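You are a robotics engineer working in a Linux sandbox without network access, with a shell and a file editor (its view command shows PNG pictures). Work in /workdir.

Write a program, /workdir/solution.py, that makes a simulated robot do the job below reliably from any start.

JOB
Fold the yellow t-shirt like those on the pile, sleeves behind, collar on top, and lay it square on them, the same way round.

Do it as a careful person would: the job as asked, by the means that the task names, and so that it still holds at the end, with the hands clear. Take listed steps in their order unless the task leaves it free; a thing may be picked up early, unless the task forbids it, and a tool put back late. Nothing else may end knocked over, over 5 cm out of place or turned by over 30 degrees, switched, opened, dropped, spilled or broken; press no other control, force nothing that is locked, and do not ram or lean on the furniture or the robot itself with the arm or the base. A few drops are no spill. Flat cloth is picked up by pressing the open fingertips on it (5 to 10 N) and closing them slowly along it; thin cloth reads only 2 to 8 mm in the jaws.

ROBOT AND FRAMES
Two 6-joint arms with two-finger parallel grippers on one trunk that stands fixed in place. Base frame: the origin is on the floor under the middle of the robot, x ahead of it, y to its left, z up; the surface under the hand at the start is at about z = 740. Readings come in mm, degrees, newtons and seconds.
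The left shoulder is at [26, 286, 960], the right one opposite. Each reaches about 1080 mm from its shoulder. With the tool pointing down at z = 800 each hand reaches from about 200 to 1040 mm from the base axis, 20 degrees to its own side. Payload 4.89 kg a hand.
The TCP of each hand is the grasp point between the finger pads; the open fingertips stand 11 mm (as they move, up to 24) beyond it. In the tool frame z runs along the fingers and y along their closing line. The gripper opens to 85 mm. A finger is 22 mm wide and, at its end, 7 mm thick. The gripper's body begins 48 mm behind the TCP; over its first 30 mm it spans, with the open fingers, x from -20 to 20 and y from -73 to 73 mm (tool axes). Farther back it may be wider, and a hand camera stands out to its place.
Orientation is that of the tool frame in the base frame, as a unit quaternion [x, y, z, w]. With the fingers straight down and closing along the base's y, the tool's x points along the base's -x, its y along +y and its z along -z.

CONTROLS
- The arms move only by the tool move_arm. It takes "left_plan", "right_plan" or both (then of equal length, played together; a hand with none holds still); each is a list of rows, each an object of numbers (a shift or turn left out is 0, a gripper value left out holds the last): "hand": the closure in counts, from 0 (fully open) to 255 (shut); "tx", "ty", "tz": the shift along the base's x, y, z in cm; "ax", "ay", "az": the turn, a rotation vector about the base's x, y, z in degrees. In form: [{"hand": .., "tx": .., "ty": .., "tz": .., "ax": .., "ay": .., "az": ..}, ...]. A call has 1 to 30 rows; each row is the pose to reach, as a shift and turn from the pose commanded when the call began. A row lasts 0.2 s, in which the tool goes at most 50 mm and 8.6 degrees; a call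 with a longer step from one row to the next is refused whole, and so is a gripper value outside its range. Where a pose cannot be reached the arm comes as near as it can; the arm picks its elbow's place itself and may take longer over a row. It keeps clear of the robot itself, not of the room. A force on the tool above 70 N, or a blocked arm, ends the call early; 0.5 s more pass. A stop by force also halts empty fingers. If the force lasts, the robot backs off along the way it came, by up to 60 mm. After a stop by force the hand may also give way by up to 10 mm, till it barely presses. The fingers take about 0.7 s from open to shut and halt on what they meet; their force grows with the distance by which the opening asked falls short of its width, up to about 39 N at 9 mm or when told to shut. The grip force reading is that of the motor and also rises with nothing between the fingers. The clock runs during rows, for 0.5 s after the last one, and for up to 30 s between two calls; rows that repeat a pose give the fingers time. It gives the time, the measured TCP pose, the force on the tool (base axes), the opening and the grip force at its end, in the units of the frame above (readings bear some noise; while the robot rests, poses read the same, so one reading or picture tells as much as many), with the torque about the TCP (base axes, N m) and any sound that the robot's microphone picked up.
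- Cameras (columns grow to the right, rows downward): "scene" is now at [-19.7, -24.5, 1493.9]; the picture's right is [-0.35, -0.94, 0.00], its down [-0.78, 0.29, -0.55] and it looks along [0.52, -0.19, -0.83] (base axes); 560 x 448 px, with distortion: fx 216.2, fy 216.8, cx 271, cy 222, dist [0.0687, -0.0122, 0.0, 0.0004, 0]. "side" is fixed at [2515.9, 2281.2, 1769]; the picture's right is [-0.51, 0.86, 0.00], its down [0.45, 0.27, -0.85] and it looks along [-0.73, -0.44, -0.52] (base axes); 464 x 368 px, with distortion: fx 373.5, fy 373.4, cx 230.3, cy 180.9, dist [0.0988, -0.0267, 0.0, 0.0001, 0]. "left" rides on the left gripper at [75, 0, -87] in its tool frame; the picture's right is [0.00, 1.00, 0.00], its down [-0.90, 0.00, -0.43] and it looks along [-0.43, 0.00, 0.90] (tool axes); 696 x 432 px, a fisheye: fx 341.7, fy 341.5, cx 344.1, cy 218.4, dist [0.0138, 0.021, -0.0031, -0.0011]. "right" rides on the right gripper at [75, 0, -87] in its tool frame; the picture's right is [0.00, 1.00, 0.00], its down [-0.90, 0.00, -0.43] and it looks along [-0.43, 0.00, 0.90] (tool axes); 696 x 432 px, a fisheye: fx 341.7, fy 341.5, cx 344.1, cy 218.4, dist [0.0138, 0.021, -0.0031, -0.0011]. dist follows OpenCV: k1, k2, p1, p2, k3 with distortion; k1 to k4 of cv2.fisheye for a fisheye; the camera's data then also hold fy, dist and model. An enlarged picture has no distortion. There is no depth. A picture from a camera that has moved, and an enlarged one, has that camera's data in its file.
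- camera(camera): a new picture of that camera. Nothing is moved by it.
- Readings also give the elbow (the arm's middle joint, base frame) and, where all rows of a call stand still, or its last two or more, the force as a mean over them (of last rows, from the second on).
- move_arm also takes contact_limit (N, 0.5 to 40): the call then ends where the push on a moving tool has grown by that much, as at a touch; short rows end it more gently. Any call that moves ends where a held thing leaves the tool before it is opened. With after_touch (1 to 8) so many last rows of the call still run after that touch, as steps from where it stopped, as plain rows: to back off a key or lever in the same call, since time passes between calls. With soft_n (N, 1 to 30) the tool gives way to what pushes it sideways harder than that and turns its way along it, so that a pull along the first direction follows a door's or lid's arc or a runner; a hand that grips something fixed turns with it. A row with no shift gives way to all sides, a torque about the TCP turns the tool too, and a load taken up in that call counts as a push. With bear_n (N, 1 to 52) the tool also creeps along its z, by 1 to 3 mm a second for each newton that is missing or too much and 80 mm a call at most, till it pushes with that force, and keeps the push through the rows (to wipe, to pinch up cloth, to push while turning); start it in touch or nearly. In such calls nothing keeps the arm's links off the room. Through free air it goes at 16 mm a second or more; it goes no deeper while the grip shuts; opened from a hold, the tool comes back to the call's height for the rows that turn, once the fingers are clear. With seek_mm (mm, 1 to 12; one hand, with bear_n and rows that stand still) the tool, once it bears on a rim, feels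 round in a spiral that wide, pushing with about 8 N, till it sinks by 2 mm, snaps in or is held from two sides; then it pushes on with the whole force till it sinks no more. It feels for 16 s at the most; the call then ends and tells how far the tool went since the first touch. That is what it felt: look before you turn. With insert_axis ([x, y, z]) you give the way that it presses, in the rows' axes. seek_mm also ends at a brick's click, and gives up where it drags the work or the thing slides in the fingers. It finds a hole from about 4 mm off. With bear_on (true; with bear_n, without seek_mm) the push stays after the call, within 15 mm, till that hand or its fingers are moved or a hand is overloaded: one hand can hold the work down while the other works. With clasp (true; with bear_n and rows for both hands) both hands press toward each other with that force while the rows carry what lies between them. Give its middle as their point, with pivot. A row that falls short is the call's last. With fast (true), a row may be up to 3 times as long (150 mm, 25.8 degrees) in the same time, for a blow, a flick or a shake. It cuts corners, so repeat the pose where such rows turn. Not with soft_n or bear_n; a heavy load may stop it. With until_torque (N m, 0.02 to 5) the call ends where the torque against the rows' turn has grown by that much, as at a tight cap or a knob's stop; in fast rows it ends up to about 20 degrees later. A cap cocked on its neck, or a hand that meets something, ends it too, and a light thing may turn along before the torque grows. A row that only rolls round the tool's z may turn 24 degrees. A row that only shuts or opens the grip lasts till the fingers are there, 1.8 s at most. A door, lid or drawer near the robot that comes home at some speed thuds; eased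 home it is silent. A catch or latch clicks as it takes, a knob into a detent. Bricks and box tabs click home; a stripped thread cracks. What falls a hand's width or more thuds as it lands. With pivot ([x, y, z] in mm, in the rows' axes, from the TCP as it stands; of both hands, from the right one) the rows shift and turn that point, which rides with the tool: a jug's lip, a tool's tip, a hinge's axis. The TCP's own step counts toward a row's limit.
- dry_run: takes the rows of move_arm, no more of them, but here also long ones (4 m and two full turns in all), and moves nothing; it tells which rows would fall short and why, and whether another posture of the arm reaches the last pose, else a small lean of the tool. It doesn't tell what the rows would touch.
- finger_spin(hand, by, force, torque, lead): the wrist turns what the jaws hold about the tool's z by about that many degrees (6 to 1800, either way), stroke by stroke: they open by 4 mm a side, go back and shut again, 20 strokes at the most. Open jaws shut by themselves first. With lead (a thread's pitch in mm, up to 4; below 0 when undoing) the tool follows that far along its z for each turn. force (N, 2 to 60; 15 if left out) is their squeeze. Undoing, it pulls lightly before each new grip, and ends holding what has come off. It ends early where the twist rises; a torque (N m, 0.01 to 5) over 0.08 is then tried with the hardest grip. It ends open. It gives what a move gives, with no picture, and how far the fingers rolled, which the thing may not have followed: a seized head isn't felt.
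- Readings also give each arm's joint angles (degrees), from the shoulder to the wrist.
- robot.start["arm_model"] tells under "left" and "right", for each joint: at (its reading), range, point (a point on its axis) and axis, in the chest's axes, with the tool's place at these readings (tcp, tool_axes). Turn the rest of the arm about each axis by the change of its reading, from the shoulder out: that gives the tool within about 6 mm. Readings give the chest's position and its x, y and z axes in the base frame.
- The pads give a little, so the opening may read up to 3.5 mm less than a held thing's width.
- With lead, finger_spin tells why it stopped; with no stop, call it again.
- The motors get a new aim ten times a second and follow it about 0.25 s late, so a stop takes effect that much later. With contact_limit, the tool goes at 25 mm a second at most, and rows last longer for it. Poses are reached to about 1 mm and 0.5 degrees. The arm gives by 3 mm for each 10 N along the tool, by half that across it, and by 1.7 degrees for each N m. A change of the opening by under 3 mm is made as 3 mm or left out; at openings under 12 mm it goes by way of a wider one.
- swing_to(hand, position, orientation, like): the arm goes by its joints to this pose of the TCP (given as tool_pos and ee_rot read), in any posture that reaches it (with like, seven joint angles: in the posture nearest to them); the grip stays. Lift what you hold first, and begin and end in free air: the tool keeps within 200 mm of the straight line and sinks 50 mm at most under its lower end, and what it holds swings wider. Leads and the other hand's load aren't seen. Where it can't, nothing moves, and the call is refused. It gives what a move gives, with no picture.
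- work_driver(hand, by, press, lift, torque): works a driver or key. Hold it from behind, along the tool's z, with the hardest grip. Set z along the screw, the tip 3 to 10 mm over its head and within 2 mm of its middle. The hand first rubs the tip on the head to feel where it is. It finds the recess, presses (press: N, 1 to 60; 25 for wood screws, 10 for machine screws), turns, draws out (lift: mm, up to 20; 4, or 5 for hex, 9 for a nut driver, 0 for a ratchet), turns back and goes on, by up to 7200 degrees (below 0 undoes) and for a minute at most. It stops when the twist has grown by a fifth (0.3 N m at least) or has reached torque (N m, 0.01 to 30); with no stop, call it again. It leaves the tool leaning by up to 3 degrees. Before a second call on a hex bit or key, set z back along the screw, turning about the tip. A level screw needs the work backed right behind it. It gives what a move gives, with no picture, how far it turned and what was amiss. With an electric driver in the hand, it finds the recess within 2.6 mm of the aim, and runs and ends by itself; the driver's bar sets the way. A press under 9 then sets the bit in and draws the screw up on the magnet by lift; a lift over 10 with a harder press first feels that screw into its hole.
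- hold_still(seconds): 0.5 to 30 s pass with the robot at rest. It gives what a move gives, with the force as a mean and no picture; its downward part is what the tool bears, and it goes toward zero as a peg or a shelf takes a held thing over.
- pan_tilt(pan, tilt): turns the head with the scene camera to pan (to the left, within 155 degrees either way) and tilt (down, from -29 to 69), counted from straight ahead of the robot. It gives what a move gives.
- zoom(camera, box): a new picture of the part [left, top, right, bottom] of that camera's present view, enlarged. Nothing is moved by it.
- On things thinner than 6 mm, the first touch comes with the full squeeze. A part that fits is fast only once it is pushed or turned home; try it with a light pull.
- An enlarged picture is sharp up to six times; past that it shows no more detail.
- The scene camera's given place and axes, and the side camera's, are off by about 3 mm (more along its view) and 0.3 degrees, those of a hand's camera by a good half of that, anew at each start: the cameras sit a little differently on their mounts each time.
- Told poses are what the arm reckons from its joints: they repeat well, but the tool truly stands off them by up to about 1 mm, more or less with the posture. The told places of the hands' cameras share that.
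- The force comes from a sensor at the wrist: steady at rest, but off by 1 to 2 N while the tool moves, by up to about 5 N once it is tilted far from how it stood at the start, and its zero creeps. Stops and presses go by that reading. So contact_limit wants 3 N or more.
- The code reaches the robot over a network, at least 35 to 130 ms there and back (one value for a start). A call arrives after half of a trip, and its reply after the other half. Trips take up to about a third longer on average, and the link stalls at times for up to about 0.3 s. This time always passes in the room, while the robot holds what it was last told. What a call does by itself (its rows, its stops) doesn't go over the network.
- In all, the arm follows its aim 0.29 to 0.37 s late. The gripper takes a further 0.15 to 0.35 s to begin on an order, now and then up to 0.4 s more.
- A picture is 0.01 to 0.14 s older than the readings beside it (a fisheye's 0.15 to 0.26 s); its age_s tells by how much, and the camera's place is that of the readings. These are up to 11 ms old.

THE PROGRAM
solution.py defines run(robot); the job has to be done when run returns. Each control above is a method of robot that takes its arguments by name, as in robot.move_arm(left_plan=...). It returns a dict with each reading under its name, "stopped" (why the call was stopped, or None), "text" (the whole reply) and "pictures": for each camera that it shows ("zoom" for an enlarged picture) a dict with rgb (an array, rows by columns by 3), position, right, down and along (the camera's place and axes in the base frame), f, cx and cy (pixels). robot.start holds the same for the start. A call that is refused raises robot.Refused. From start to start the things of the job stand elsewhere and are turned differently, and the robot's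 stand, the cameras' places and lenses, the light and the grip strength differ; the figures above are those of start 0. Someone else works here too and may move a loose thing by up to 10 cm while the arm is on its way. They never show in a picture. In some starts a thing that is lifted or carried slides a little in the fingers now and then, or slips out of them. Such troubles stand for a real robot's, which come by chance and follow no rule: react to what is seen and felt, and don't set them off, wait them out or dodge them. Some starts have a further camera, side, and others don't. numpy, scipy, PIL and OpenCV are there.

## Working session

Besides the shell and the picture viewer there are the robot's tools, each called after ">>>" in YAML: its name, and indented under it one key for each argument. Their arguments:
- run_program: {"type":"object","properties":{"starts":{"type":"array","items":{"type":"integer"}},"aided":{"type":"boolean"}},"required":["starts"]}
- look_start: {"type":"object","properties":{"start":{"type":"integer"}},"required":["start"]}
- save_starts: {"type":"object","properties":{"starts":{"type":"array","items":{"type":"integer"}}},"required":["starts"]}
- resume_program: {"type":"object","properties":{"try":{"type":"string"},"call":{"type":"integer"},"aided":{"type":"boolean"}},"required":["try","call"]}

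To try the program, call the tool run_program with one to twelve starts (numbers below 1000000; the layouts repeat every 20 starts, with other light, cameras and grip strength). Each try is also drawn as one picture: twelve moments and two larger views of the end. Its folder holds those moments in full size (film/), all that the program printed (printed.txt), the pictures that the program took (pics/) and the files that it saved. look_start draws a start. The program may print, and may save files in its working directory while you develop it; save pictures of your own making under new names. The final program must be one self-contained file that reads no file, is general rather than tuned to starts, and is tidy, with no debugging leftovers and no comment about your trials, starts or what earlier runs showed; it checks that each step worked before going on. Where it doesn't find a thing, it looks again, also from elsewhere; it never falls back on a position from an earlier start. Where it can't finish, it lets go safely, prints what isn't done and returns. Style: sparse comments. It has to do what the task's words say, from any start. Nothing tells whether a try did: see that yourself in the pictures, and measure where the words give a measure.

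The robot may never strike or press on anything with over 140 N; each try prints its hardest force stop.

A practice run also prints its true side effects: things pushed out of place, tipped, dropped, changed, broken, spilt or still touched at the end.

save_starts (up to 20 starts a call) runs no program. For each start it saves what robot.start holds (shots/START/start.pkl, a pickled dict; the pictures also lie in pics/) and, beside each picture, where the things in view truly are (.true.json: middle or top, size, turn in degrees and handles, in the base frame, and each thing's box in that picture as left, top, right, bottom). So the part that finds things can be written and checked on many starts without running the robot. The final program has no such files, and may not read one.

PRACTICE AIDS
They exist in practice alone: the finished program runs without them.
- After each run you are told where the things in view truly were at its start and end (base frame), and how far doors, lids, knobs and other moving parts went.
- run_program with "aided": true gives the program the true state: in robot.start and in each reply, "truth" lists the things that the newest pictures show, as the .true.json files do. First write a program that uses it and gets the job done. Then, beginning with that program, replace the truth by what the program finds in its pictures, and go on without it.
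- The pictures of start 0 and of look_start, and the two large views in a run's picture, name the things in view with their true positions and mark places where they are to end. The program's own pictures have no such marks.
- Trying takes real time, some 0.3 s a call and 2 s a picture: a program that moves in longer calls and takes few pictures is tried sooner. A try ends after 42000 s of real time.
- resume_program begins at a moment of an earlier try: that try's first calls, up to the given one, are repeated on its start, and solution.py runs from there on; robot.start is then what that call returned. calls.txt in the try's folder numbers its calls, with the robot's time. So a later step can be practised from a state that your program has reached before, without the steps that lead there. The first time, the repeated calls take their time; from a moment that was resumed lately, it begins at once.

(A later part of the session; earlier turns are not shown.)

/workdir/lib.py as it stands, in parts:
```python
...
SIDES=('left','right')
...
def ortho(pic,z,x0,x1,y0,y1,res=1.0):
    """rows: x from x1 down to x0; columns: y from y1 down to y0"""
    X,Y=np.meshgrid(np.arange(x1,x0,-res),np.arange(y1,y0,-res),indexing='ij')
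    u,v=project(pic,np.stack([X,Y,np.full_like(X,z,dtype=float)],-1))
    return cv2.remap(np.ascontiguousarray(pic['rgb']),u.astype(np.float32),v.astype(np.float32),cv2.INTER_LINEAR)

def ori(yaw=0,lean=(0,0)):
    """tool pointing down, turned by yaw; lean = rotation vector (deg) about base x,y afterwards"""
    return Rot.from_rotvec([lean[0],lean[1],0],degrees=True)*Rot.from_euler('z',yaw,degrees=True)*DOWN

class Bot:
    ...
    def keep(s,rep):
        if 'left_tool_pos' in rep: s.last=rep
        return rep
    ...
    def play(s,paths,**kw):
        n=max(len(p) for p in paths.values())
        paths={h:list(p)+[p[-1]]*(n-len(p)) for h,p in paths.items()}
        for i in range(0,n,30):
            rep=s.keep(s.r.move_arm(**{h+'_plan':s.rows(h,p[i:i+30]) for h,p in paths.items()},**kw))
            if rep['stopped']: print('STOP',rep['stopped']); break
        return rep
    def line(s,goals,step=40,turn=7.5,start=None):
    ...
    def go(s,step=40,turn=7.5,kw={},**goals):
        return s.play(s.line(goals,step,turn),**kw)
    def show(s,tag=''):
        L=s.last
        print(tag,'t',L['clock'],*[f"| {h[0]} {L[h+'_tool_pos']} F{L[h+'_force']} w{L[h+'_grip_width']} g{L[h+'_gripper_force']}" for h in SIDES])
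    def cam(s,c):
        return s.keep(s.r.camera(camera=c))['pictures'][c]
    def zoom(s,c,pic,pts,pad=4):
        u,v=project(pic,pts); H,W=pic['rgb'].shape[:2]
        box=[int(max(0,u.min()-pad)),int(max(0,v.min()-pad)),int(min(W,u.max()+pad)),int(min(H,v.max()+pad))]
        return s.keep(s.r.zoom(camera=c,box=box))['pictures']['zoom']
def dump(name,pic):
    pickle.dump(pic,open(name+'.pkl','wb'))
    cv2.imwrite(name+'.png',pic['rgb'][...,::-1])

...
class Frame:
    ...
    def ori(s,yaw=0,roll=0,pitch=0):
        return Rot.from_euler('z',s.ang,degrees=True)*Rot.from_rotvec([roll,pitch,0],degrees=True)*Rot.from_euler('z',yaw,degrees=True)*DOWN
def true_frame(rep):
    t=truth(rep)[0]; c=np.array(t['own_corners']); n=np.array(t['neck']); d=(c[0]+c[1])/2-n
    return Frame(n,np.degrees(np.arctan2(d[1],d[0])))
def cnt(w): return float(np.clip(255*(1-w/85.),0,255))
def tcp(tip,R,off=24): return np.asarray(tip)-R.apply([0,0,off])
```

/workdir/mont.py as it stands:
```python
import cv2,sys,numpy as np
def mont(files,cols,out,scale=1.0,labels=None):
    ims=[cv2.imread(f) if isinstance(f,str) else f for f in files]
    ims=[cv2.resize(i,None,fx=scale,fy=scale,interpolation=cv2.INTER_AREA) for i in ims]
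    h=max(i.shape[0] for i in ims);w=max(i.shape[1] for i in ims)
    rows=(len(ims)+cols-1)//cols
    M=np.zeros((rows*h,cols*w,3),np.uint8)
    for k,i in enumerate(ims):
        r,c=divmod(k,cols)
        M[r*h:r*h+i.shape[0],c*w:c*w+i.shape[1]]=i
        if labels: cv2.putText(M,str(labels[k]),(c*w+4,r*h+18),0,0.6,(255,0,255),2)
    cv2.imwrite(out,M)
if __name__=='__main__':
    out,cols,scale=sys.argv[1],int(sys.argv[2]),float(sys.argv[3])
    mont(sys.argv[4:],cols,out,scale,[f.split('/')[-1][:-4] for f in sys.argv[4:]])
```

View /workdir/v/a.png

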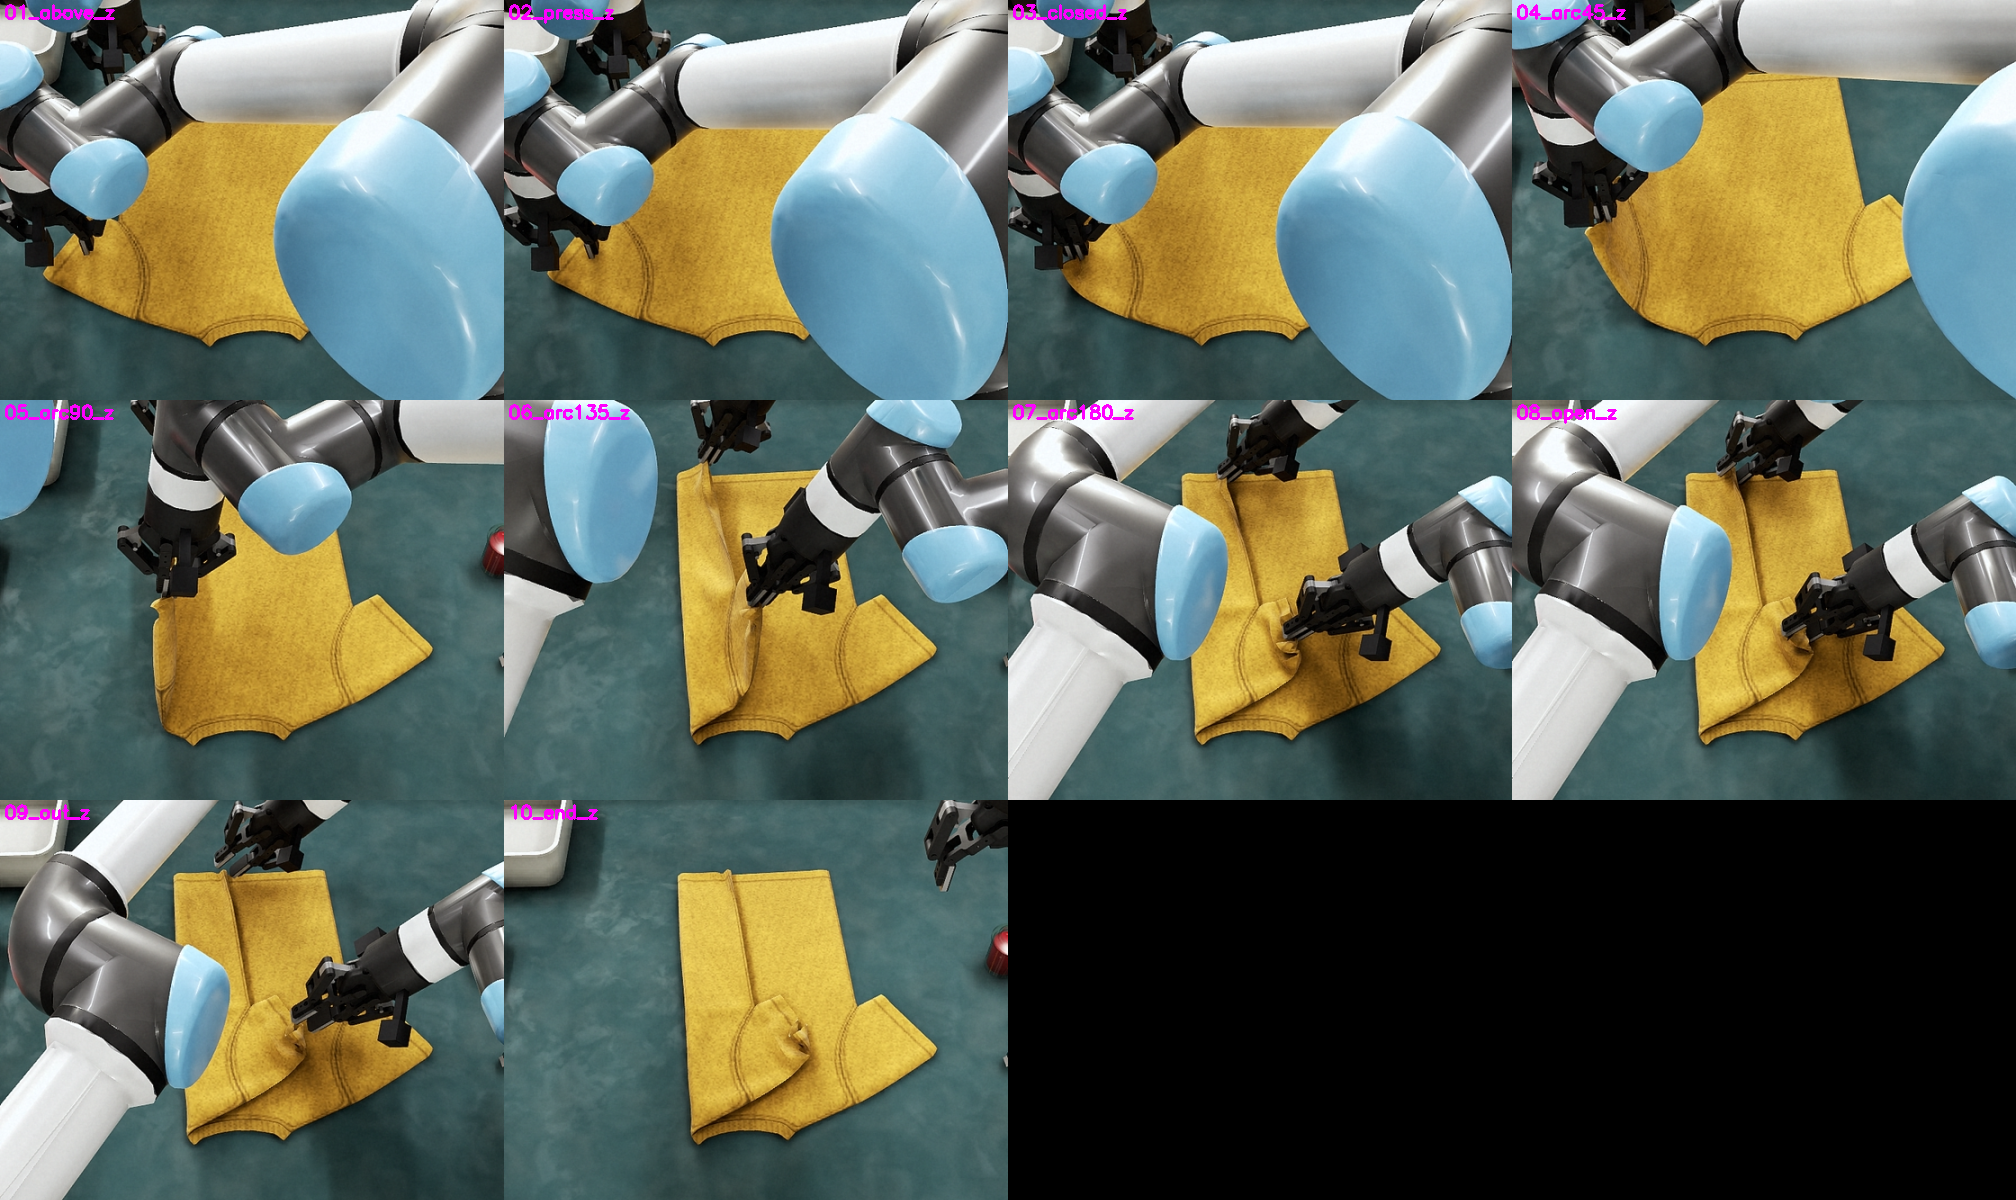

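View /workdir/v/b.png

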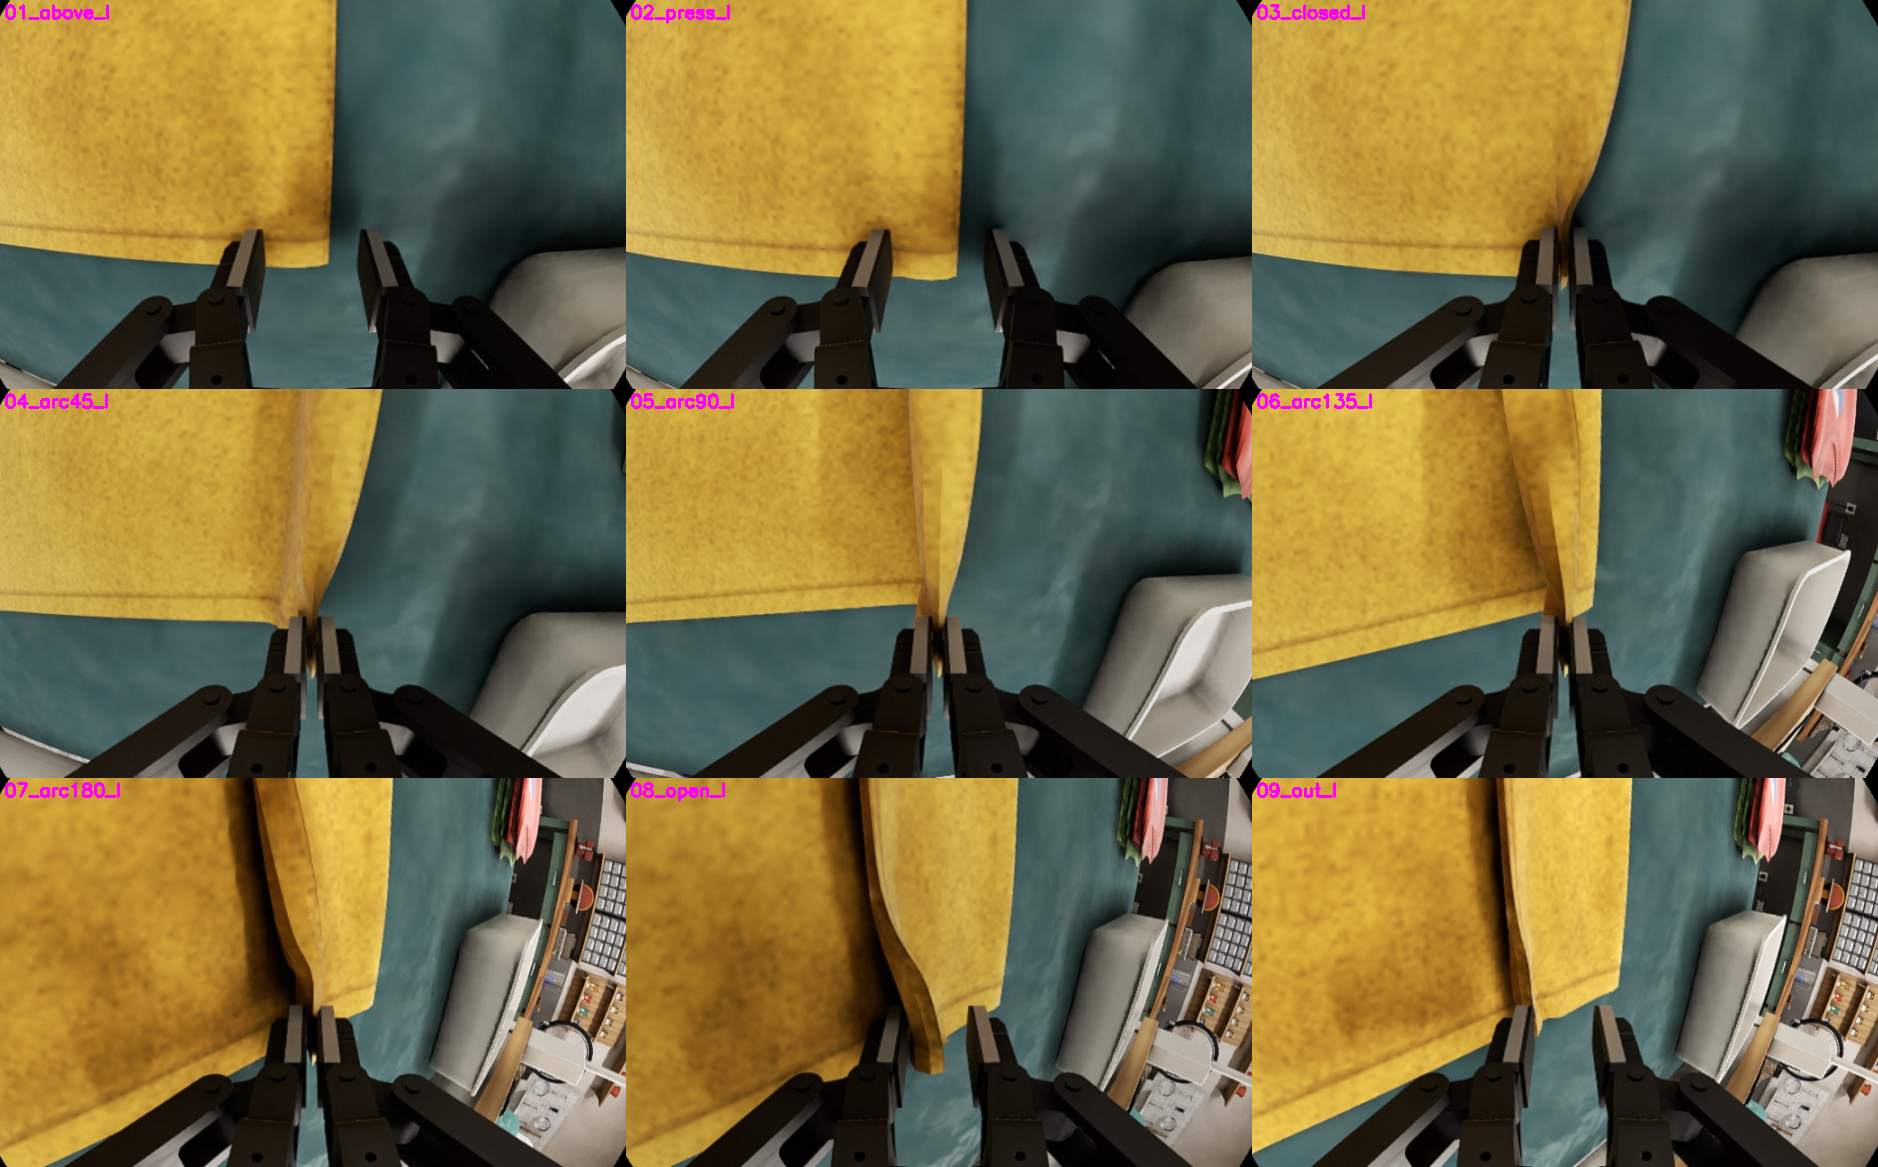

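View /workdir/v/c.png

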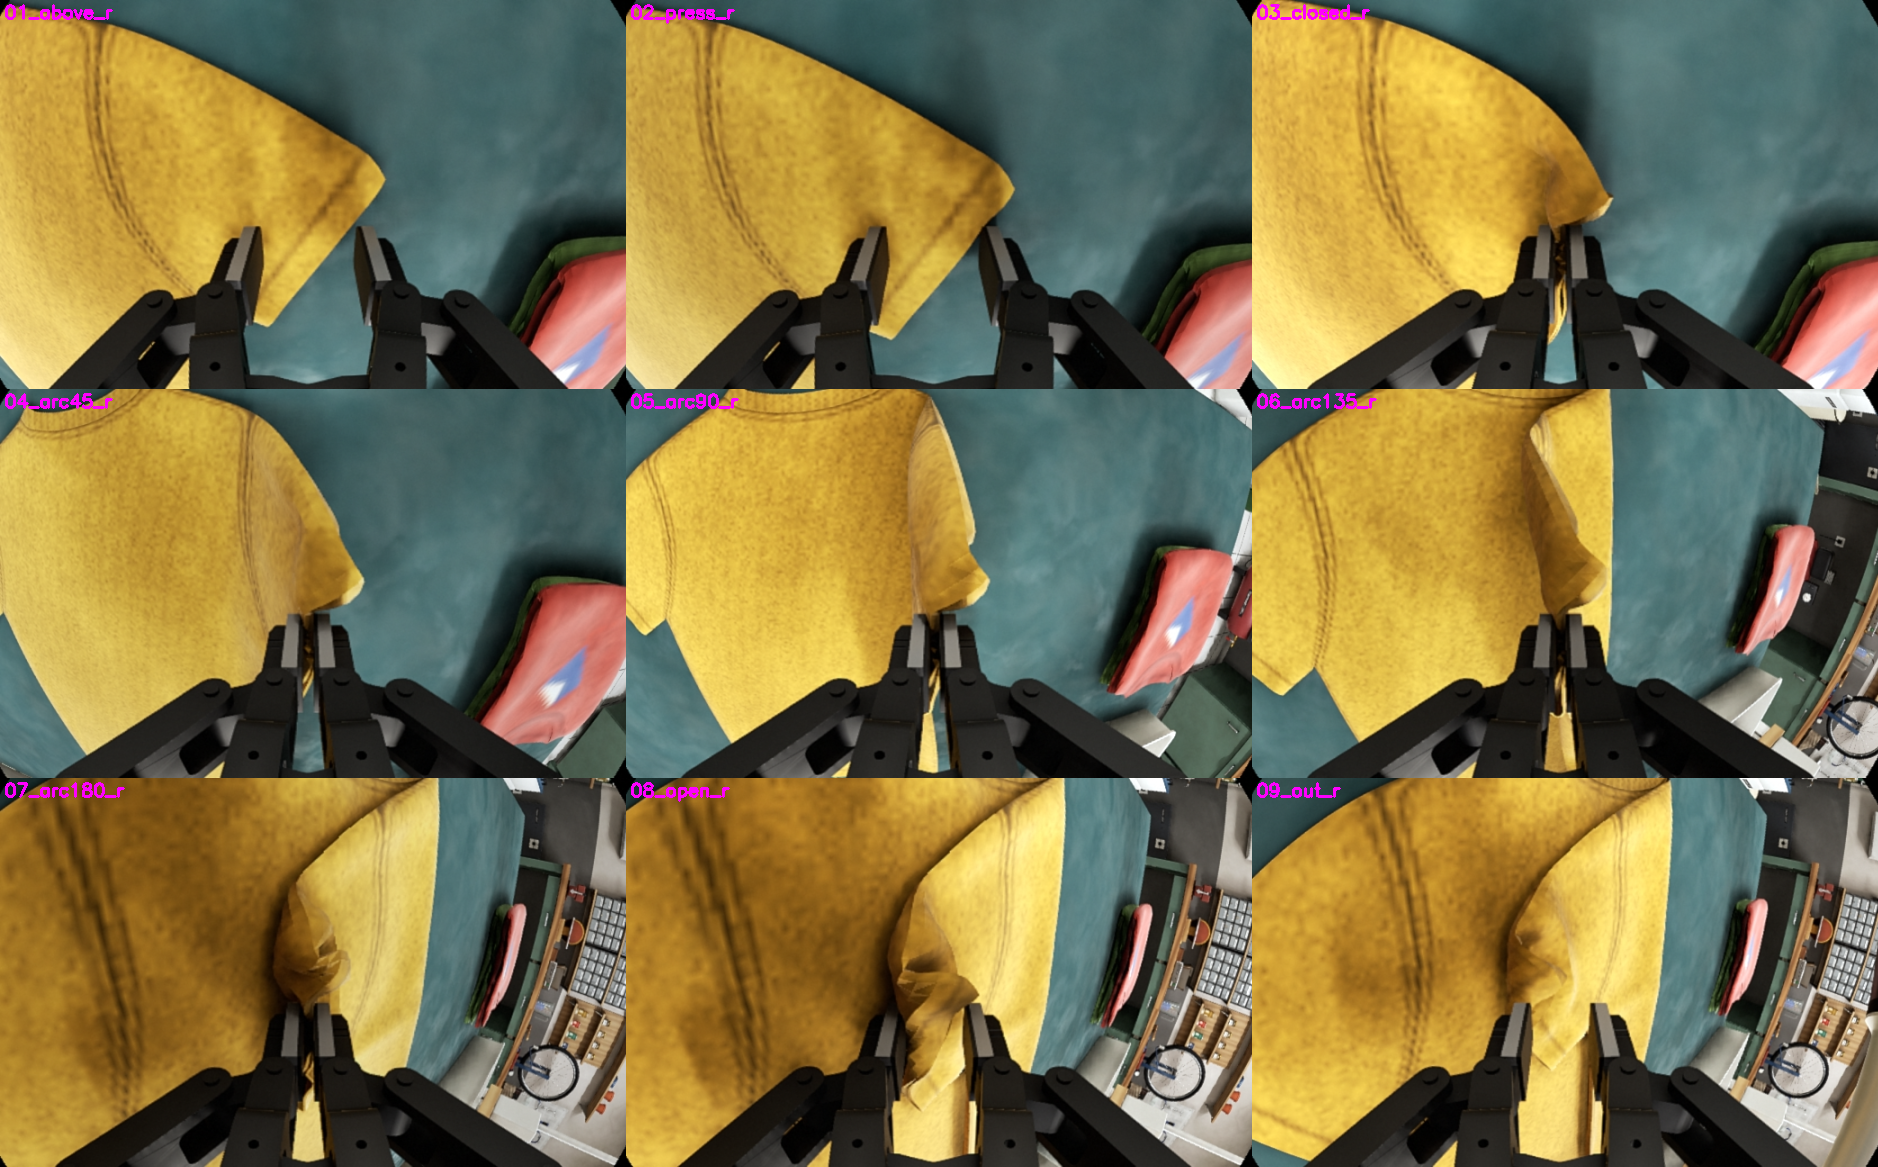

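```bash
cd /workdir; python3 -c "
from lib import *
from mont import mont
d='runs/004_start5/'
L=lambda n:pickle.load(open(d+n+'.pkl','rb'))
ims=[ortho(L(n),745,280,820,-300,200,0.6)[...,::-1] for n in ['10_end_z']]
mont(ims,1,'v/a.png')
"
```

```text
(no output)
```

View /workdir/v/a.png

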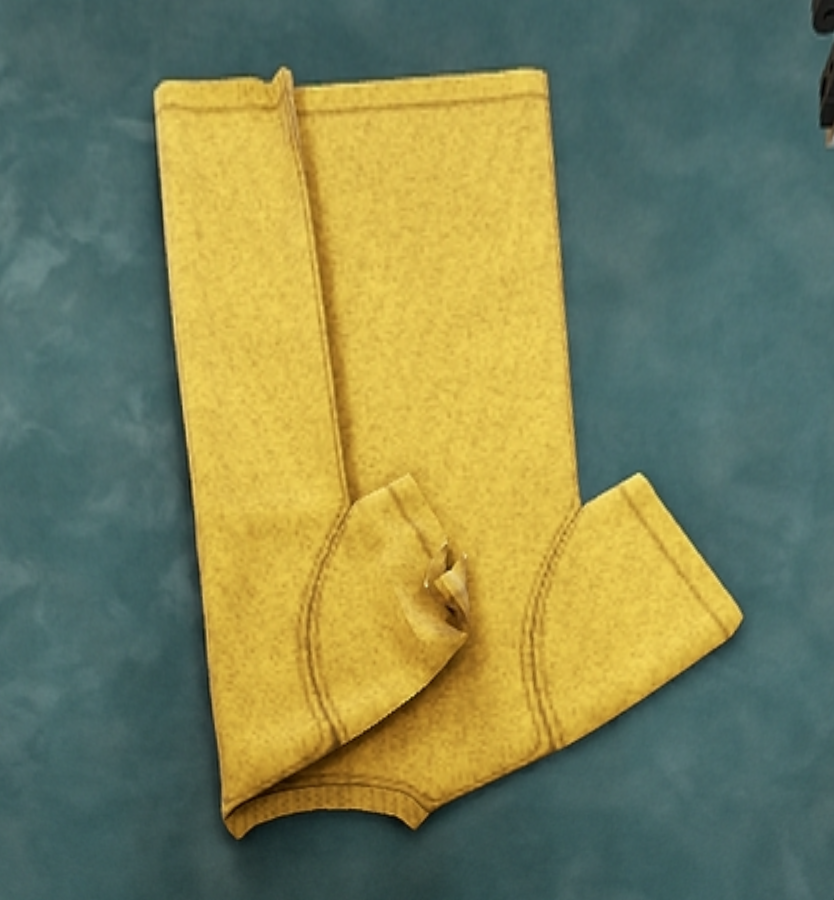

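```bash
cd /workdir; cat >> lib.py <<'E'

Z=np.array([0,0,1.])
def unit(v): v=np.asarray(v,float); return v/np.linalg.norm(v)
def rv(axis,deg): return Rot.from_rotvec(unit(axis)*deg,degrees=True)
def upright(n,ref=(0,1,0)):
    """hand pointing down, closing along n; tool y nearest to ref"""
    y=unit(n)*np.sign(np.dot(n,ref)); z=-Z
    return Rot.from_matrix(np.column_stack([np.cross(y,z),y,z]))
def pinch(b,G,W,force=7,nclose=5):
    """G: hand -> (inner fingertip point, outward normal, R)"""
    still={h+'_plan':[dict(tz=0.0)]*3 for h in G}
    b.keep(b.r.move_arm(**still,bear_n=force)); b.show('press')
    plans={}
    for h,(p,n,R) in G.items():
        rows=[]
        for w in list(np.linspace(W,13,nclose)[1:])+[0,0,0]:
            t=-n*(W-max(w,4))/20
            rows.append(dict(hand=int(cnt(w)),tx=t[0],ty=t[1]))
        plans[h+'_plan']=rows
    b.keep(b.r.move_arm(**plans,bear_n=force)); b.show('closed')
def fold_path(p,n,R0,o,axis,t,zend,lean,allow=8,hgt=0.8):
    """fingertip and hand orientation at share t of a fold about the line (o, axis)"""
    out=np.cross(Z,axis); 
    if (p-o)@out<0: axis=-axis; out=-out
    r=(p-o)@out; foot=p-r*out; th=np.pi*t
    tip=foot+out*(r*np.cos(th)+allow*t)+Z*(hgt*r*np.sin(th)+zend*t)
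    edge=np.cross(n,Z)
    delta=np.interp(t,[0,.5,1],[0,-90,-180+lean])
    return tip,rv(axis,180*t)*rv(edge,delta)*R0
E
cat > e3.py <<'E'
VAR={628.7:dict(d=20,W=32,lean=50),521.0:dict(d=14,W=26,lean=50),577.1:dict(d=26,W=38,lean=60)}
def run(robot):
    b=Bot(robot); F=true_frame(robot.start); V=VAR[robot.start['left_tool_pos'][0]]; print(V)
    robot.pan_tilt(pan=0,tilt=55); s=b.cam('scene')
    k=[0]
    def snap(tag,hands=True):
        b.show(tag); k[0]+=1
        if not hands: dump(f'{k[0]:02d}_{tag}_z',b.zoom('scene',s,[F(-40,-280),F(-40,280),F(460,-280,60),F(460,280,60)]))
        if hands:
            for h in SIDES: dump(f'{k[0]:02d}_{tag}_{h[0]}',b.cam(h))
    W,d=V['W'],V['d']
    for sg,(ha,hb) in ((1,('left','right')),(-1,('right','left'))):
        nA=sg*F.v; nB=0.48*F.u+0.877*sg*F.v
        G={ha:(F(415,sg*166,2)-d*nA,nA,upright(nA)),hb:(F(125,sg*238,2)-d*nB,nB,upright(nB))}
        at=lambda z:{h:(tcp(p+n*W/2+Z*z,R,23),R,cnt(W)) for h,(p,n,R) in G.items()}
        P=b.line(at(120),48,8); Q=b.line(at(5),30,8,start=at(120))
        b.play({h:P[h]+Q[h] for h in G})
        snap('above')
        pinch(b,G,W); snap('closed')
        P={h:[] for h in G}
        for t in np.linspace(0,1,17)[1:]:
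            for h,(p,n,R) in G.items():
                tip,Rt=fold_path(p,n,R,F(0,sg*92,2),F.u,t,13 if (h==ha or sg>0) else 19,V['lean'])
                P[h].append((tcp(tip,Rt),Rt,255))
        b.play({h:P[h][:9] for h in G}); snap('mid')
        b.play({h:P[h][9:] for h in G}); snap('laid')
        Q={}
        for h in G:
            p,R,_=P[h][-1]; back=-R.apply(Z); flat=unit(back*[1,1,0])
            Q[h]=[(p+Z*2,R,cnt(16))]*2+[(p+flat*s_+Z*z_,R,cnt(16)) for s_,z_ in ((8,4),(16,5),(26,8),(36,20),(45,50))]
        b.play(Q); snap('out')
        b.go(48,8,left=(F(300,260,250),ori(0),0),right=(F(300,-260,250),ori(0),0)); snap('end',False)
    b.go(48,8,left=(F(-70,0,110),F.ori(0,0,-35),0)); snap('low')
E
cat lib.py e3.py > solution.py
```

```text
(no output)
```

>>> run_program:
  starts: [5,9,18]
  aided: true

```text
start 5: the program crashed; ended at 12 s after 13 calls; force stops 0; side effects: child tee is still touched; picture: runs/005_start5/film.png
truly, at the start (base frame, mm): yellow t-shirt middle [540.0, 2.0, 742.0], its own corners (two of the hem, then the upper outer ends) [[758.0, 185.0, 742.0], [783.0, -147.0, 742.0], [444.0, -259.0, 743.0], [407.0, 245.0, 743.0]], the middle of its top edge [338.0, -14.0, 742.0], 100% lying open; jam jar middle [593.0, -359.0, 773.0], turned -90.0 degrees; jar clip middle [438.0, -364.0, 760.0], turned -84.0 degrees; jam jar middle [514.0, -402.0, 773.0], turned -90.0 degrees; folded t-shirt middle [546.0, 440.0, 771.0], turned -88.0 degrees; folded t-shirt middle [556.0, 444.0, 750.0], turned -91.0 degrees; jam jar middle [593.0, -445.0, 773.0], turned -90.0 degrees; jar clip middle [359.0, -412.0, 760.0], turned -97.0 degrees; jar clip middle [438.0, -460.0, 760.0], turned -94.0 degrees; washing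 basket middle [840.0, 415.0, 777.0], turned -88.0 degrees; jam jar middle [514.0, -488.0, 773.0], turned -90.0 degrees; jam jar middle [593.0, -531.0, 773.0], turned -90.0 degrees
truly, at the end (base frame, mm): yellow t-shirt middle [541.0, 3.0, 748.0], its own corners (two of the hem, then the upper outer ends) [[758.0, 190.0, 742.0], [784.0, -142.0, 742.0], [444.0, -253.0, 742.0], [423.0, 176.0, 836.0]], the middle of its top edge [340.0, -7.0, 742.0], 100% lying open; washing basket middle [840.0, 415.0, 777.0], turned -88.0 degrees; folded t-shirt middle [546.0, 440.0, 771.0], turned -88.0 degrees; folded t-shirt middle [556.0, 444.0, 750.0], turned -91.0 degrees
{'d': 20, 'W': 32, 'lean': 50}
above t 4.7 | l [739.8, 178.8, 770.3] F[-0.3, 0.0, 0.3] w31.9 g0.1 | r [442.6, 229.6, 770.2] F[-0.4, -0.8, -0.1] w31.9 g0.1
press t 6.3 | l [739.9, 178.6, 764.6] F[-1.1, 0.3, 6.6] w32.4 g0.9 | r [442.8, 229.7, 765.1] F[-0.6, -0.7, 7.4] w32.4 g1.2
closed t 9.2 | l [740.9, 164.6, 765.3] F[-1.3, 0.3, 8.5] w0.0 g25.2 | r [437.4, 217.0, 765.7] F[0.8, 1.2, 5.6] w2.4 g30.1
closed t 9.2 | l [740.9, 164.6, 765.3] F[-1.3, 0.3, 8.5] w0.0 g25.2 | r [437.4, 217.0, 765.7] F[0.8, 1.2, 5.6] w2.4 g30.1
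mid t 11.4 | l [741.8, 141.8, 802.8] F[-0.2, 0.2, -0.4] w0.0 g24.6 | r [448.7, 164.5, 846.4] F[-1.4, -0.8, -2.1] w2.4 g30.6
Traceback (most recent call last):
  File "solution.py", line 151, in run
    b.play({h:P[h][9:] for h in G}); snap('laid')
    ~~~~~~^^^^^^^^^^^^^^^^^^^^^^^^^
  File "solution.py", line 55, in play
    rep=s.keep(s.r.move_arm(**{h+'_plan':s.rows(h,p[i:i+30]) for h,p in paths.items()},**kw))
               ~~~~~~~~~~~~^^^^^^^^^^^^^^^^^^^^^^^^^^^^^^^^^^^^^^^^^^^^^^^^^^^^^^^^^^^^^^^^^
Refused: row 1 steps farther than a row can; nothing moved

start 9: the program crashed; ended at 11 s after 13 calls; force stops 0; side effects: child tee is still touched; picture: runs/005_start9/film.png
truly, at the start (base frame, mm): yellow t-shirt middle [634.0, 0.0, 742.0], its own corners (two of the hem, then the upper outer ends) [[853.0, 182.0, 742.0], [877.0, -150.0, 742.0], [537.0, -260.0, 743.0], [502.0, 243.0, 743.0]], the middle of its top edge [432.0, -15.0, 742.0], 100% lying open; jam jar middle [693.0, -409.0, 773.0], turned -90.0 degrees; folded t-shirt middle [623.0, 394.0, 771.0], turned -88.0 degrees; jar clip middle [538.0, -414.0, 760.0], turned -84.0 degrees; jam jar middle [614.0, -452.0, 773.0], turned -90.0 degrees; folded t-shirt middle [634.0, 399.0, 750.0], turned -90.0 degrees; jam jar middle [693.0, -495.0, 773.0], turned -90.0 degrees; jar clip middle [459.0, -462.0, 760.0], turned -97.0 degrees; jar clip middle [538.0, -510.0, 760.0], turned -94.0 degrees; jam jar middle [614.0, -538.0, 773.0], turned -90.0 degrees
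truly, at the end (base frame, mm): yellow t-shirt middle [635.0, 3.0, 746.0], its own corners (two of the hem, then the upper outer ends) [[852.0, 187.0, 742.0], [878.0, -143.0, 742.0], [538.0, -254.0, 742.0], [519.0, 190.0, 825.0]], the middle of its top edge [433.0, -8.0, 742.0], 100% lying open; folded t-shirt middle [623.0, 394.0, 771.0], turned -88.0 degrees; washing basket middle [940.0, 365.0, 777.0], turned -88.0 degrees; folded t-shirt middle [634.0, 399.0, 750.0], turned -90.0 degrees
{'d': 14, 'W': 26, 'lean': 50}
above t 4.7 | l [834.3, 179.2, 770.2] F[0.1, 0.0, -0.1] w26.4 g0.1 | r [538.7, 230.3, 769.6] F[0.5, 0.4, 1.1] w26.0 g0.1
press t 6.2 | l [834.7, 178.9, 765.9] F[-1.4, 0.1, 7.3] w26.4 g0.3 | r [539.3, 230.4, 766.0] F[-0.1, -0.4, 6.1] w26.0 g0.5
closed t 8.3 | l [835.6, 169.3, 766.3] F[-0.1, 1.5, 6.6] w0.0 g25.2 | r [535.1, 221.1, 766.4] F[0.3, 0.4, 6.7] w1.5 g35.3
closed t 8.3 | l [835.6, 169.3, 766.3] F[-0.1, 1.5, 6.6] w0.0 g25.2 | r [535.1, 221.1, 766.4] F[0.3, 0.4, 6.7] w1.5 g35.3
mid t 10.2 | l [836.4, 141.5, 805.3] F[0.2, 0.1, -0.7] w0.0 g25.7 | r [545.4, 168.5, 847.1] F[0.6, -0.5, -0.1] w1.5 g35.3
Traceback (most recent call last):
  File "solution.py", line 151, in run
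    b.play({h:P[h][9:] for h in G}); snap('laid')
    ~~~~~~^^^^^^^^^^^^^^^^^^^^^^^^^
  File "solution.py", line 55, in play
    rep=s.keep(s.r.move_arm(**{h+'_plan':s.rows(h,p[i:i+30]) for h,p in paths.items()},**kw))
               ~~~~~~~~~~~~^^^^^^^^^^^^^^^^^^^^^^^^^^^^^^^^^^^^^^^^^^^^^^^^^^^^^^^^^^^^^^^^^
Refused: row 1 steps farther than a row can; nothing moved

start 18: the program crashed; ended at 11 s after 13 calls; force stops 0; side effects: child tee is still touched; picture: runs/005_start18/film.png
truly, at the start (base frame, mm): yellow t-shirt middle [534.0, 50.0, 742.0], its own corners (two of the hem, then the upper outer ends) [[753.0, 232.0, 742.0], [777.0, -100.0, 742.0], [437.0, -210.0, 743.0], [402.0, 293.0, 743.0]], the middle of its top edge [332.0, 35.0, 742.0], 100% lying open; jam jar middle [593.0, -359.0, 773.0], turned -90.0 degrees; jar clip middle [438.0, -364.0, 760.0], turned -84.0 degrees; jam jar middle [514.0, -402.0, 773.0], turned -90.0 degrees; folded t-shirt middle [514.0, 406.0, 771.0], turned -79.0 degrees; folded t-shirt middle [525.0, 419.0, 750.0], turned -81.0 degrees; jam jar middle [593.0, -445.0, 773.0], turned -90.0 degrees; jar clip middle [359.0, -412.0, 760.0], turned -97.0 degrees; jar clip middle [438.0, -460.0, 760.0], turned -94.0 degrees; jam jar middle [514.0, -488.0, 773.0], turned -90.0 degrees; jam jar middle [593.0, -531.0, 773.0], turned -90.0 degrees; washing basket middle [840.0, 415.0, 777.0], turned -88.0 degrees; jar clip middle [359.0, -508.0, 760.0], turned -87.0 degrees
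truly, at the end (base frame, mm): yellow t-shirt middle [535.0, 49.0, 750.0], its own corners (two of the hem, then the upper outer ends) [[754.0, 195.0, 768.0], [778.0, -94.0, 742.0], [438.0, -205.0, 742.0], [405.0, 215.0, 843.0]], the middle of its top edge [333.0, 41.0, 742.0], 95% lying open; folded t-shirt middle [536.0, 396.0, 771.0], turned -94.0 degrees; washing basket middle [840.0, 415.0, 777.0], turned -88.0 degrees; folded t-shirt middle [529.0, 433.0, 750.0], turned -90.0 degrees
{'d': 26, 'W': 38, 'lean': 60}
above t 4.9 | l [735.2, 222.8, 770.2] F[0.2, -0.2, 0.6] w38.5 g0.0 | r [436.8, 275.3, 769.6] F[0.5, -0.3, 0.4] w38.5 g0.0
press t 6.4 | l [734.6, 222.7, 764.9] F[0.1, 0.3, 3.9] w38.5 g0.2 | r [437.1, 275.7, 764.7] F[0.0, -0.9, 6.6] w38.5 g0.7
closed t 8.5 | l [736.2, 206.4, 766.5] F[0.4, 1.9, 8.4] w4.5 g14.0 | r [429.9, 260.0, 766.2] F[0.3, 1.0, 6.1] w2.8 g17.5
closed t 8.5 | l [736.2, 206.4, 766.5] F[0.4, 1.9, 8.4] w4.5 g14.0 | r [429.9, 260.0, 766.2] F[0.3, 1.0, 6.1] w2.8 g17.5
mid t 10.4 | l [736.4, 190.9, 793.3] F[-0.3, 0.3, -0.1] w4.5 g13.8 | r [442.2, 204.8, 847.4] F[-0.3, 0.0, -1.2] w2.8 g17.1
Traceback (most recent call last):
  File "solution.py", line 151, in run
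    b.play({h:P[h][9:] for h in G}); snap('laid')
    ~~~~~~^^^^^^^^^^^^^^^^^^^^^^^^^
  File "solution.py", line 55, in play
    rep=s.keep(s.r.move_arm(**{h+'_plan':s.rows(h,p[i:i+30]) for h,p in paths.items()},**kw))
               ~~~~~~~~~~~~^^^^^^^^^^^^^^^^^^^^^^^^^^^^^^^^^^^^^^^^^^^^^^^^^^^^^^^^^^^^^^^^^
Refused: row 1 steps farther than a row can; nothing moved
```

```bash
cd /workdir; for d in $(ls -d runs/* | tail -3); do echo $d; ls -l --time-style=full-iso $d/[0-9]*.png | awk '{print $7,$9}' | sed -n '1p;$p'; done
```

```text
runs/005_start18
21:35:57.409936603 runs/005_start18/01_above_l.png
21:37:48.989931592 runs/005_start18/03_mid_r.png
runs/005_start5
21:35:54.693936725 runs/005_start5/01_above_l.png
21:37:54.893931327 runs/005_start5/03_mid_r.png
runs/005_start9
21:35:56.981936622 runs/005_start9/01_above_l.png
21:37:46.473931705 runs/005_start9/03_mid_r.png
```

```bash
cd /workdir; python3 mont.py v/a.png 3 0.9 runs/005_start5/0*_l.png runs/005_start9/0*_l.png runs/005_start18/0*_l.png;  python3 mont.py v/b.png 3 0.9 runs/005_start5/0*_r.png runs/005_start9/0*_r.png runs/005_start18/0*_r.png; cat runs/005_start5/calls.txt
```

```text
1 1.1 s pan_tilt
2 1.2 s camera
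3 4.7 s move_arm
4 4.8 s camera
5 4.9 s camera
6 6.3 s move_arm
7 9.2 s move_arm
8 9.4 s camera
9 9.5 s camera
10 11.4 s move_arm
11 11.5 s camera
12 11.6 s camera
```

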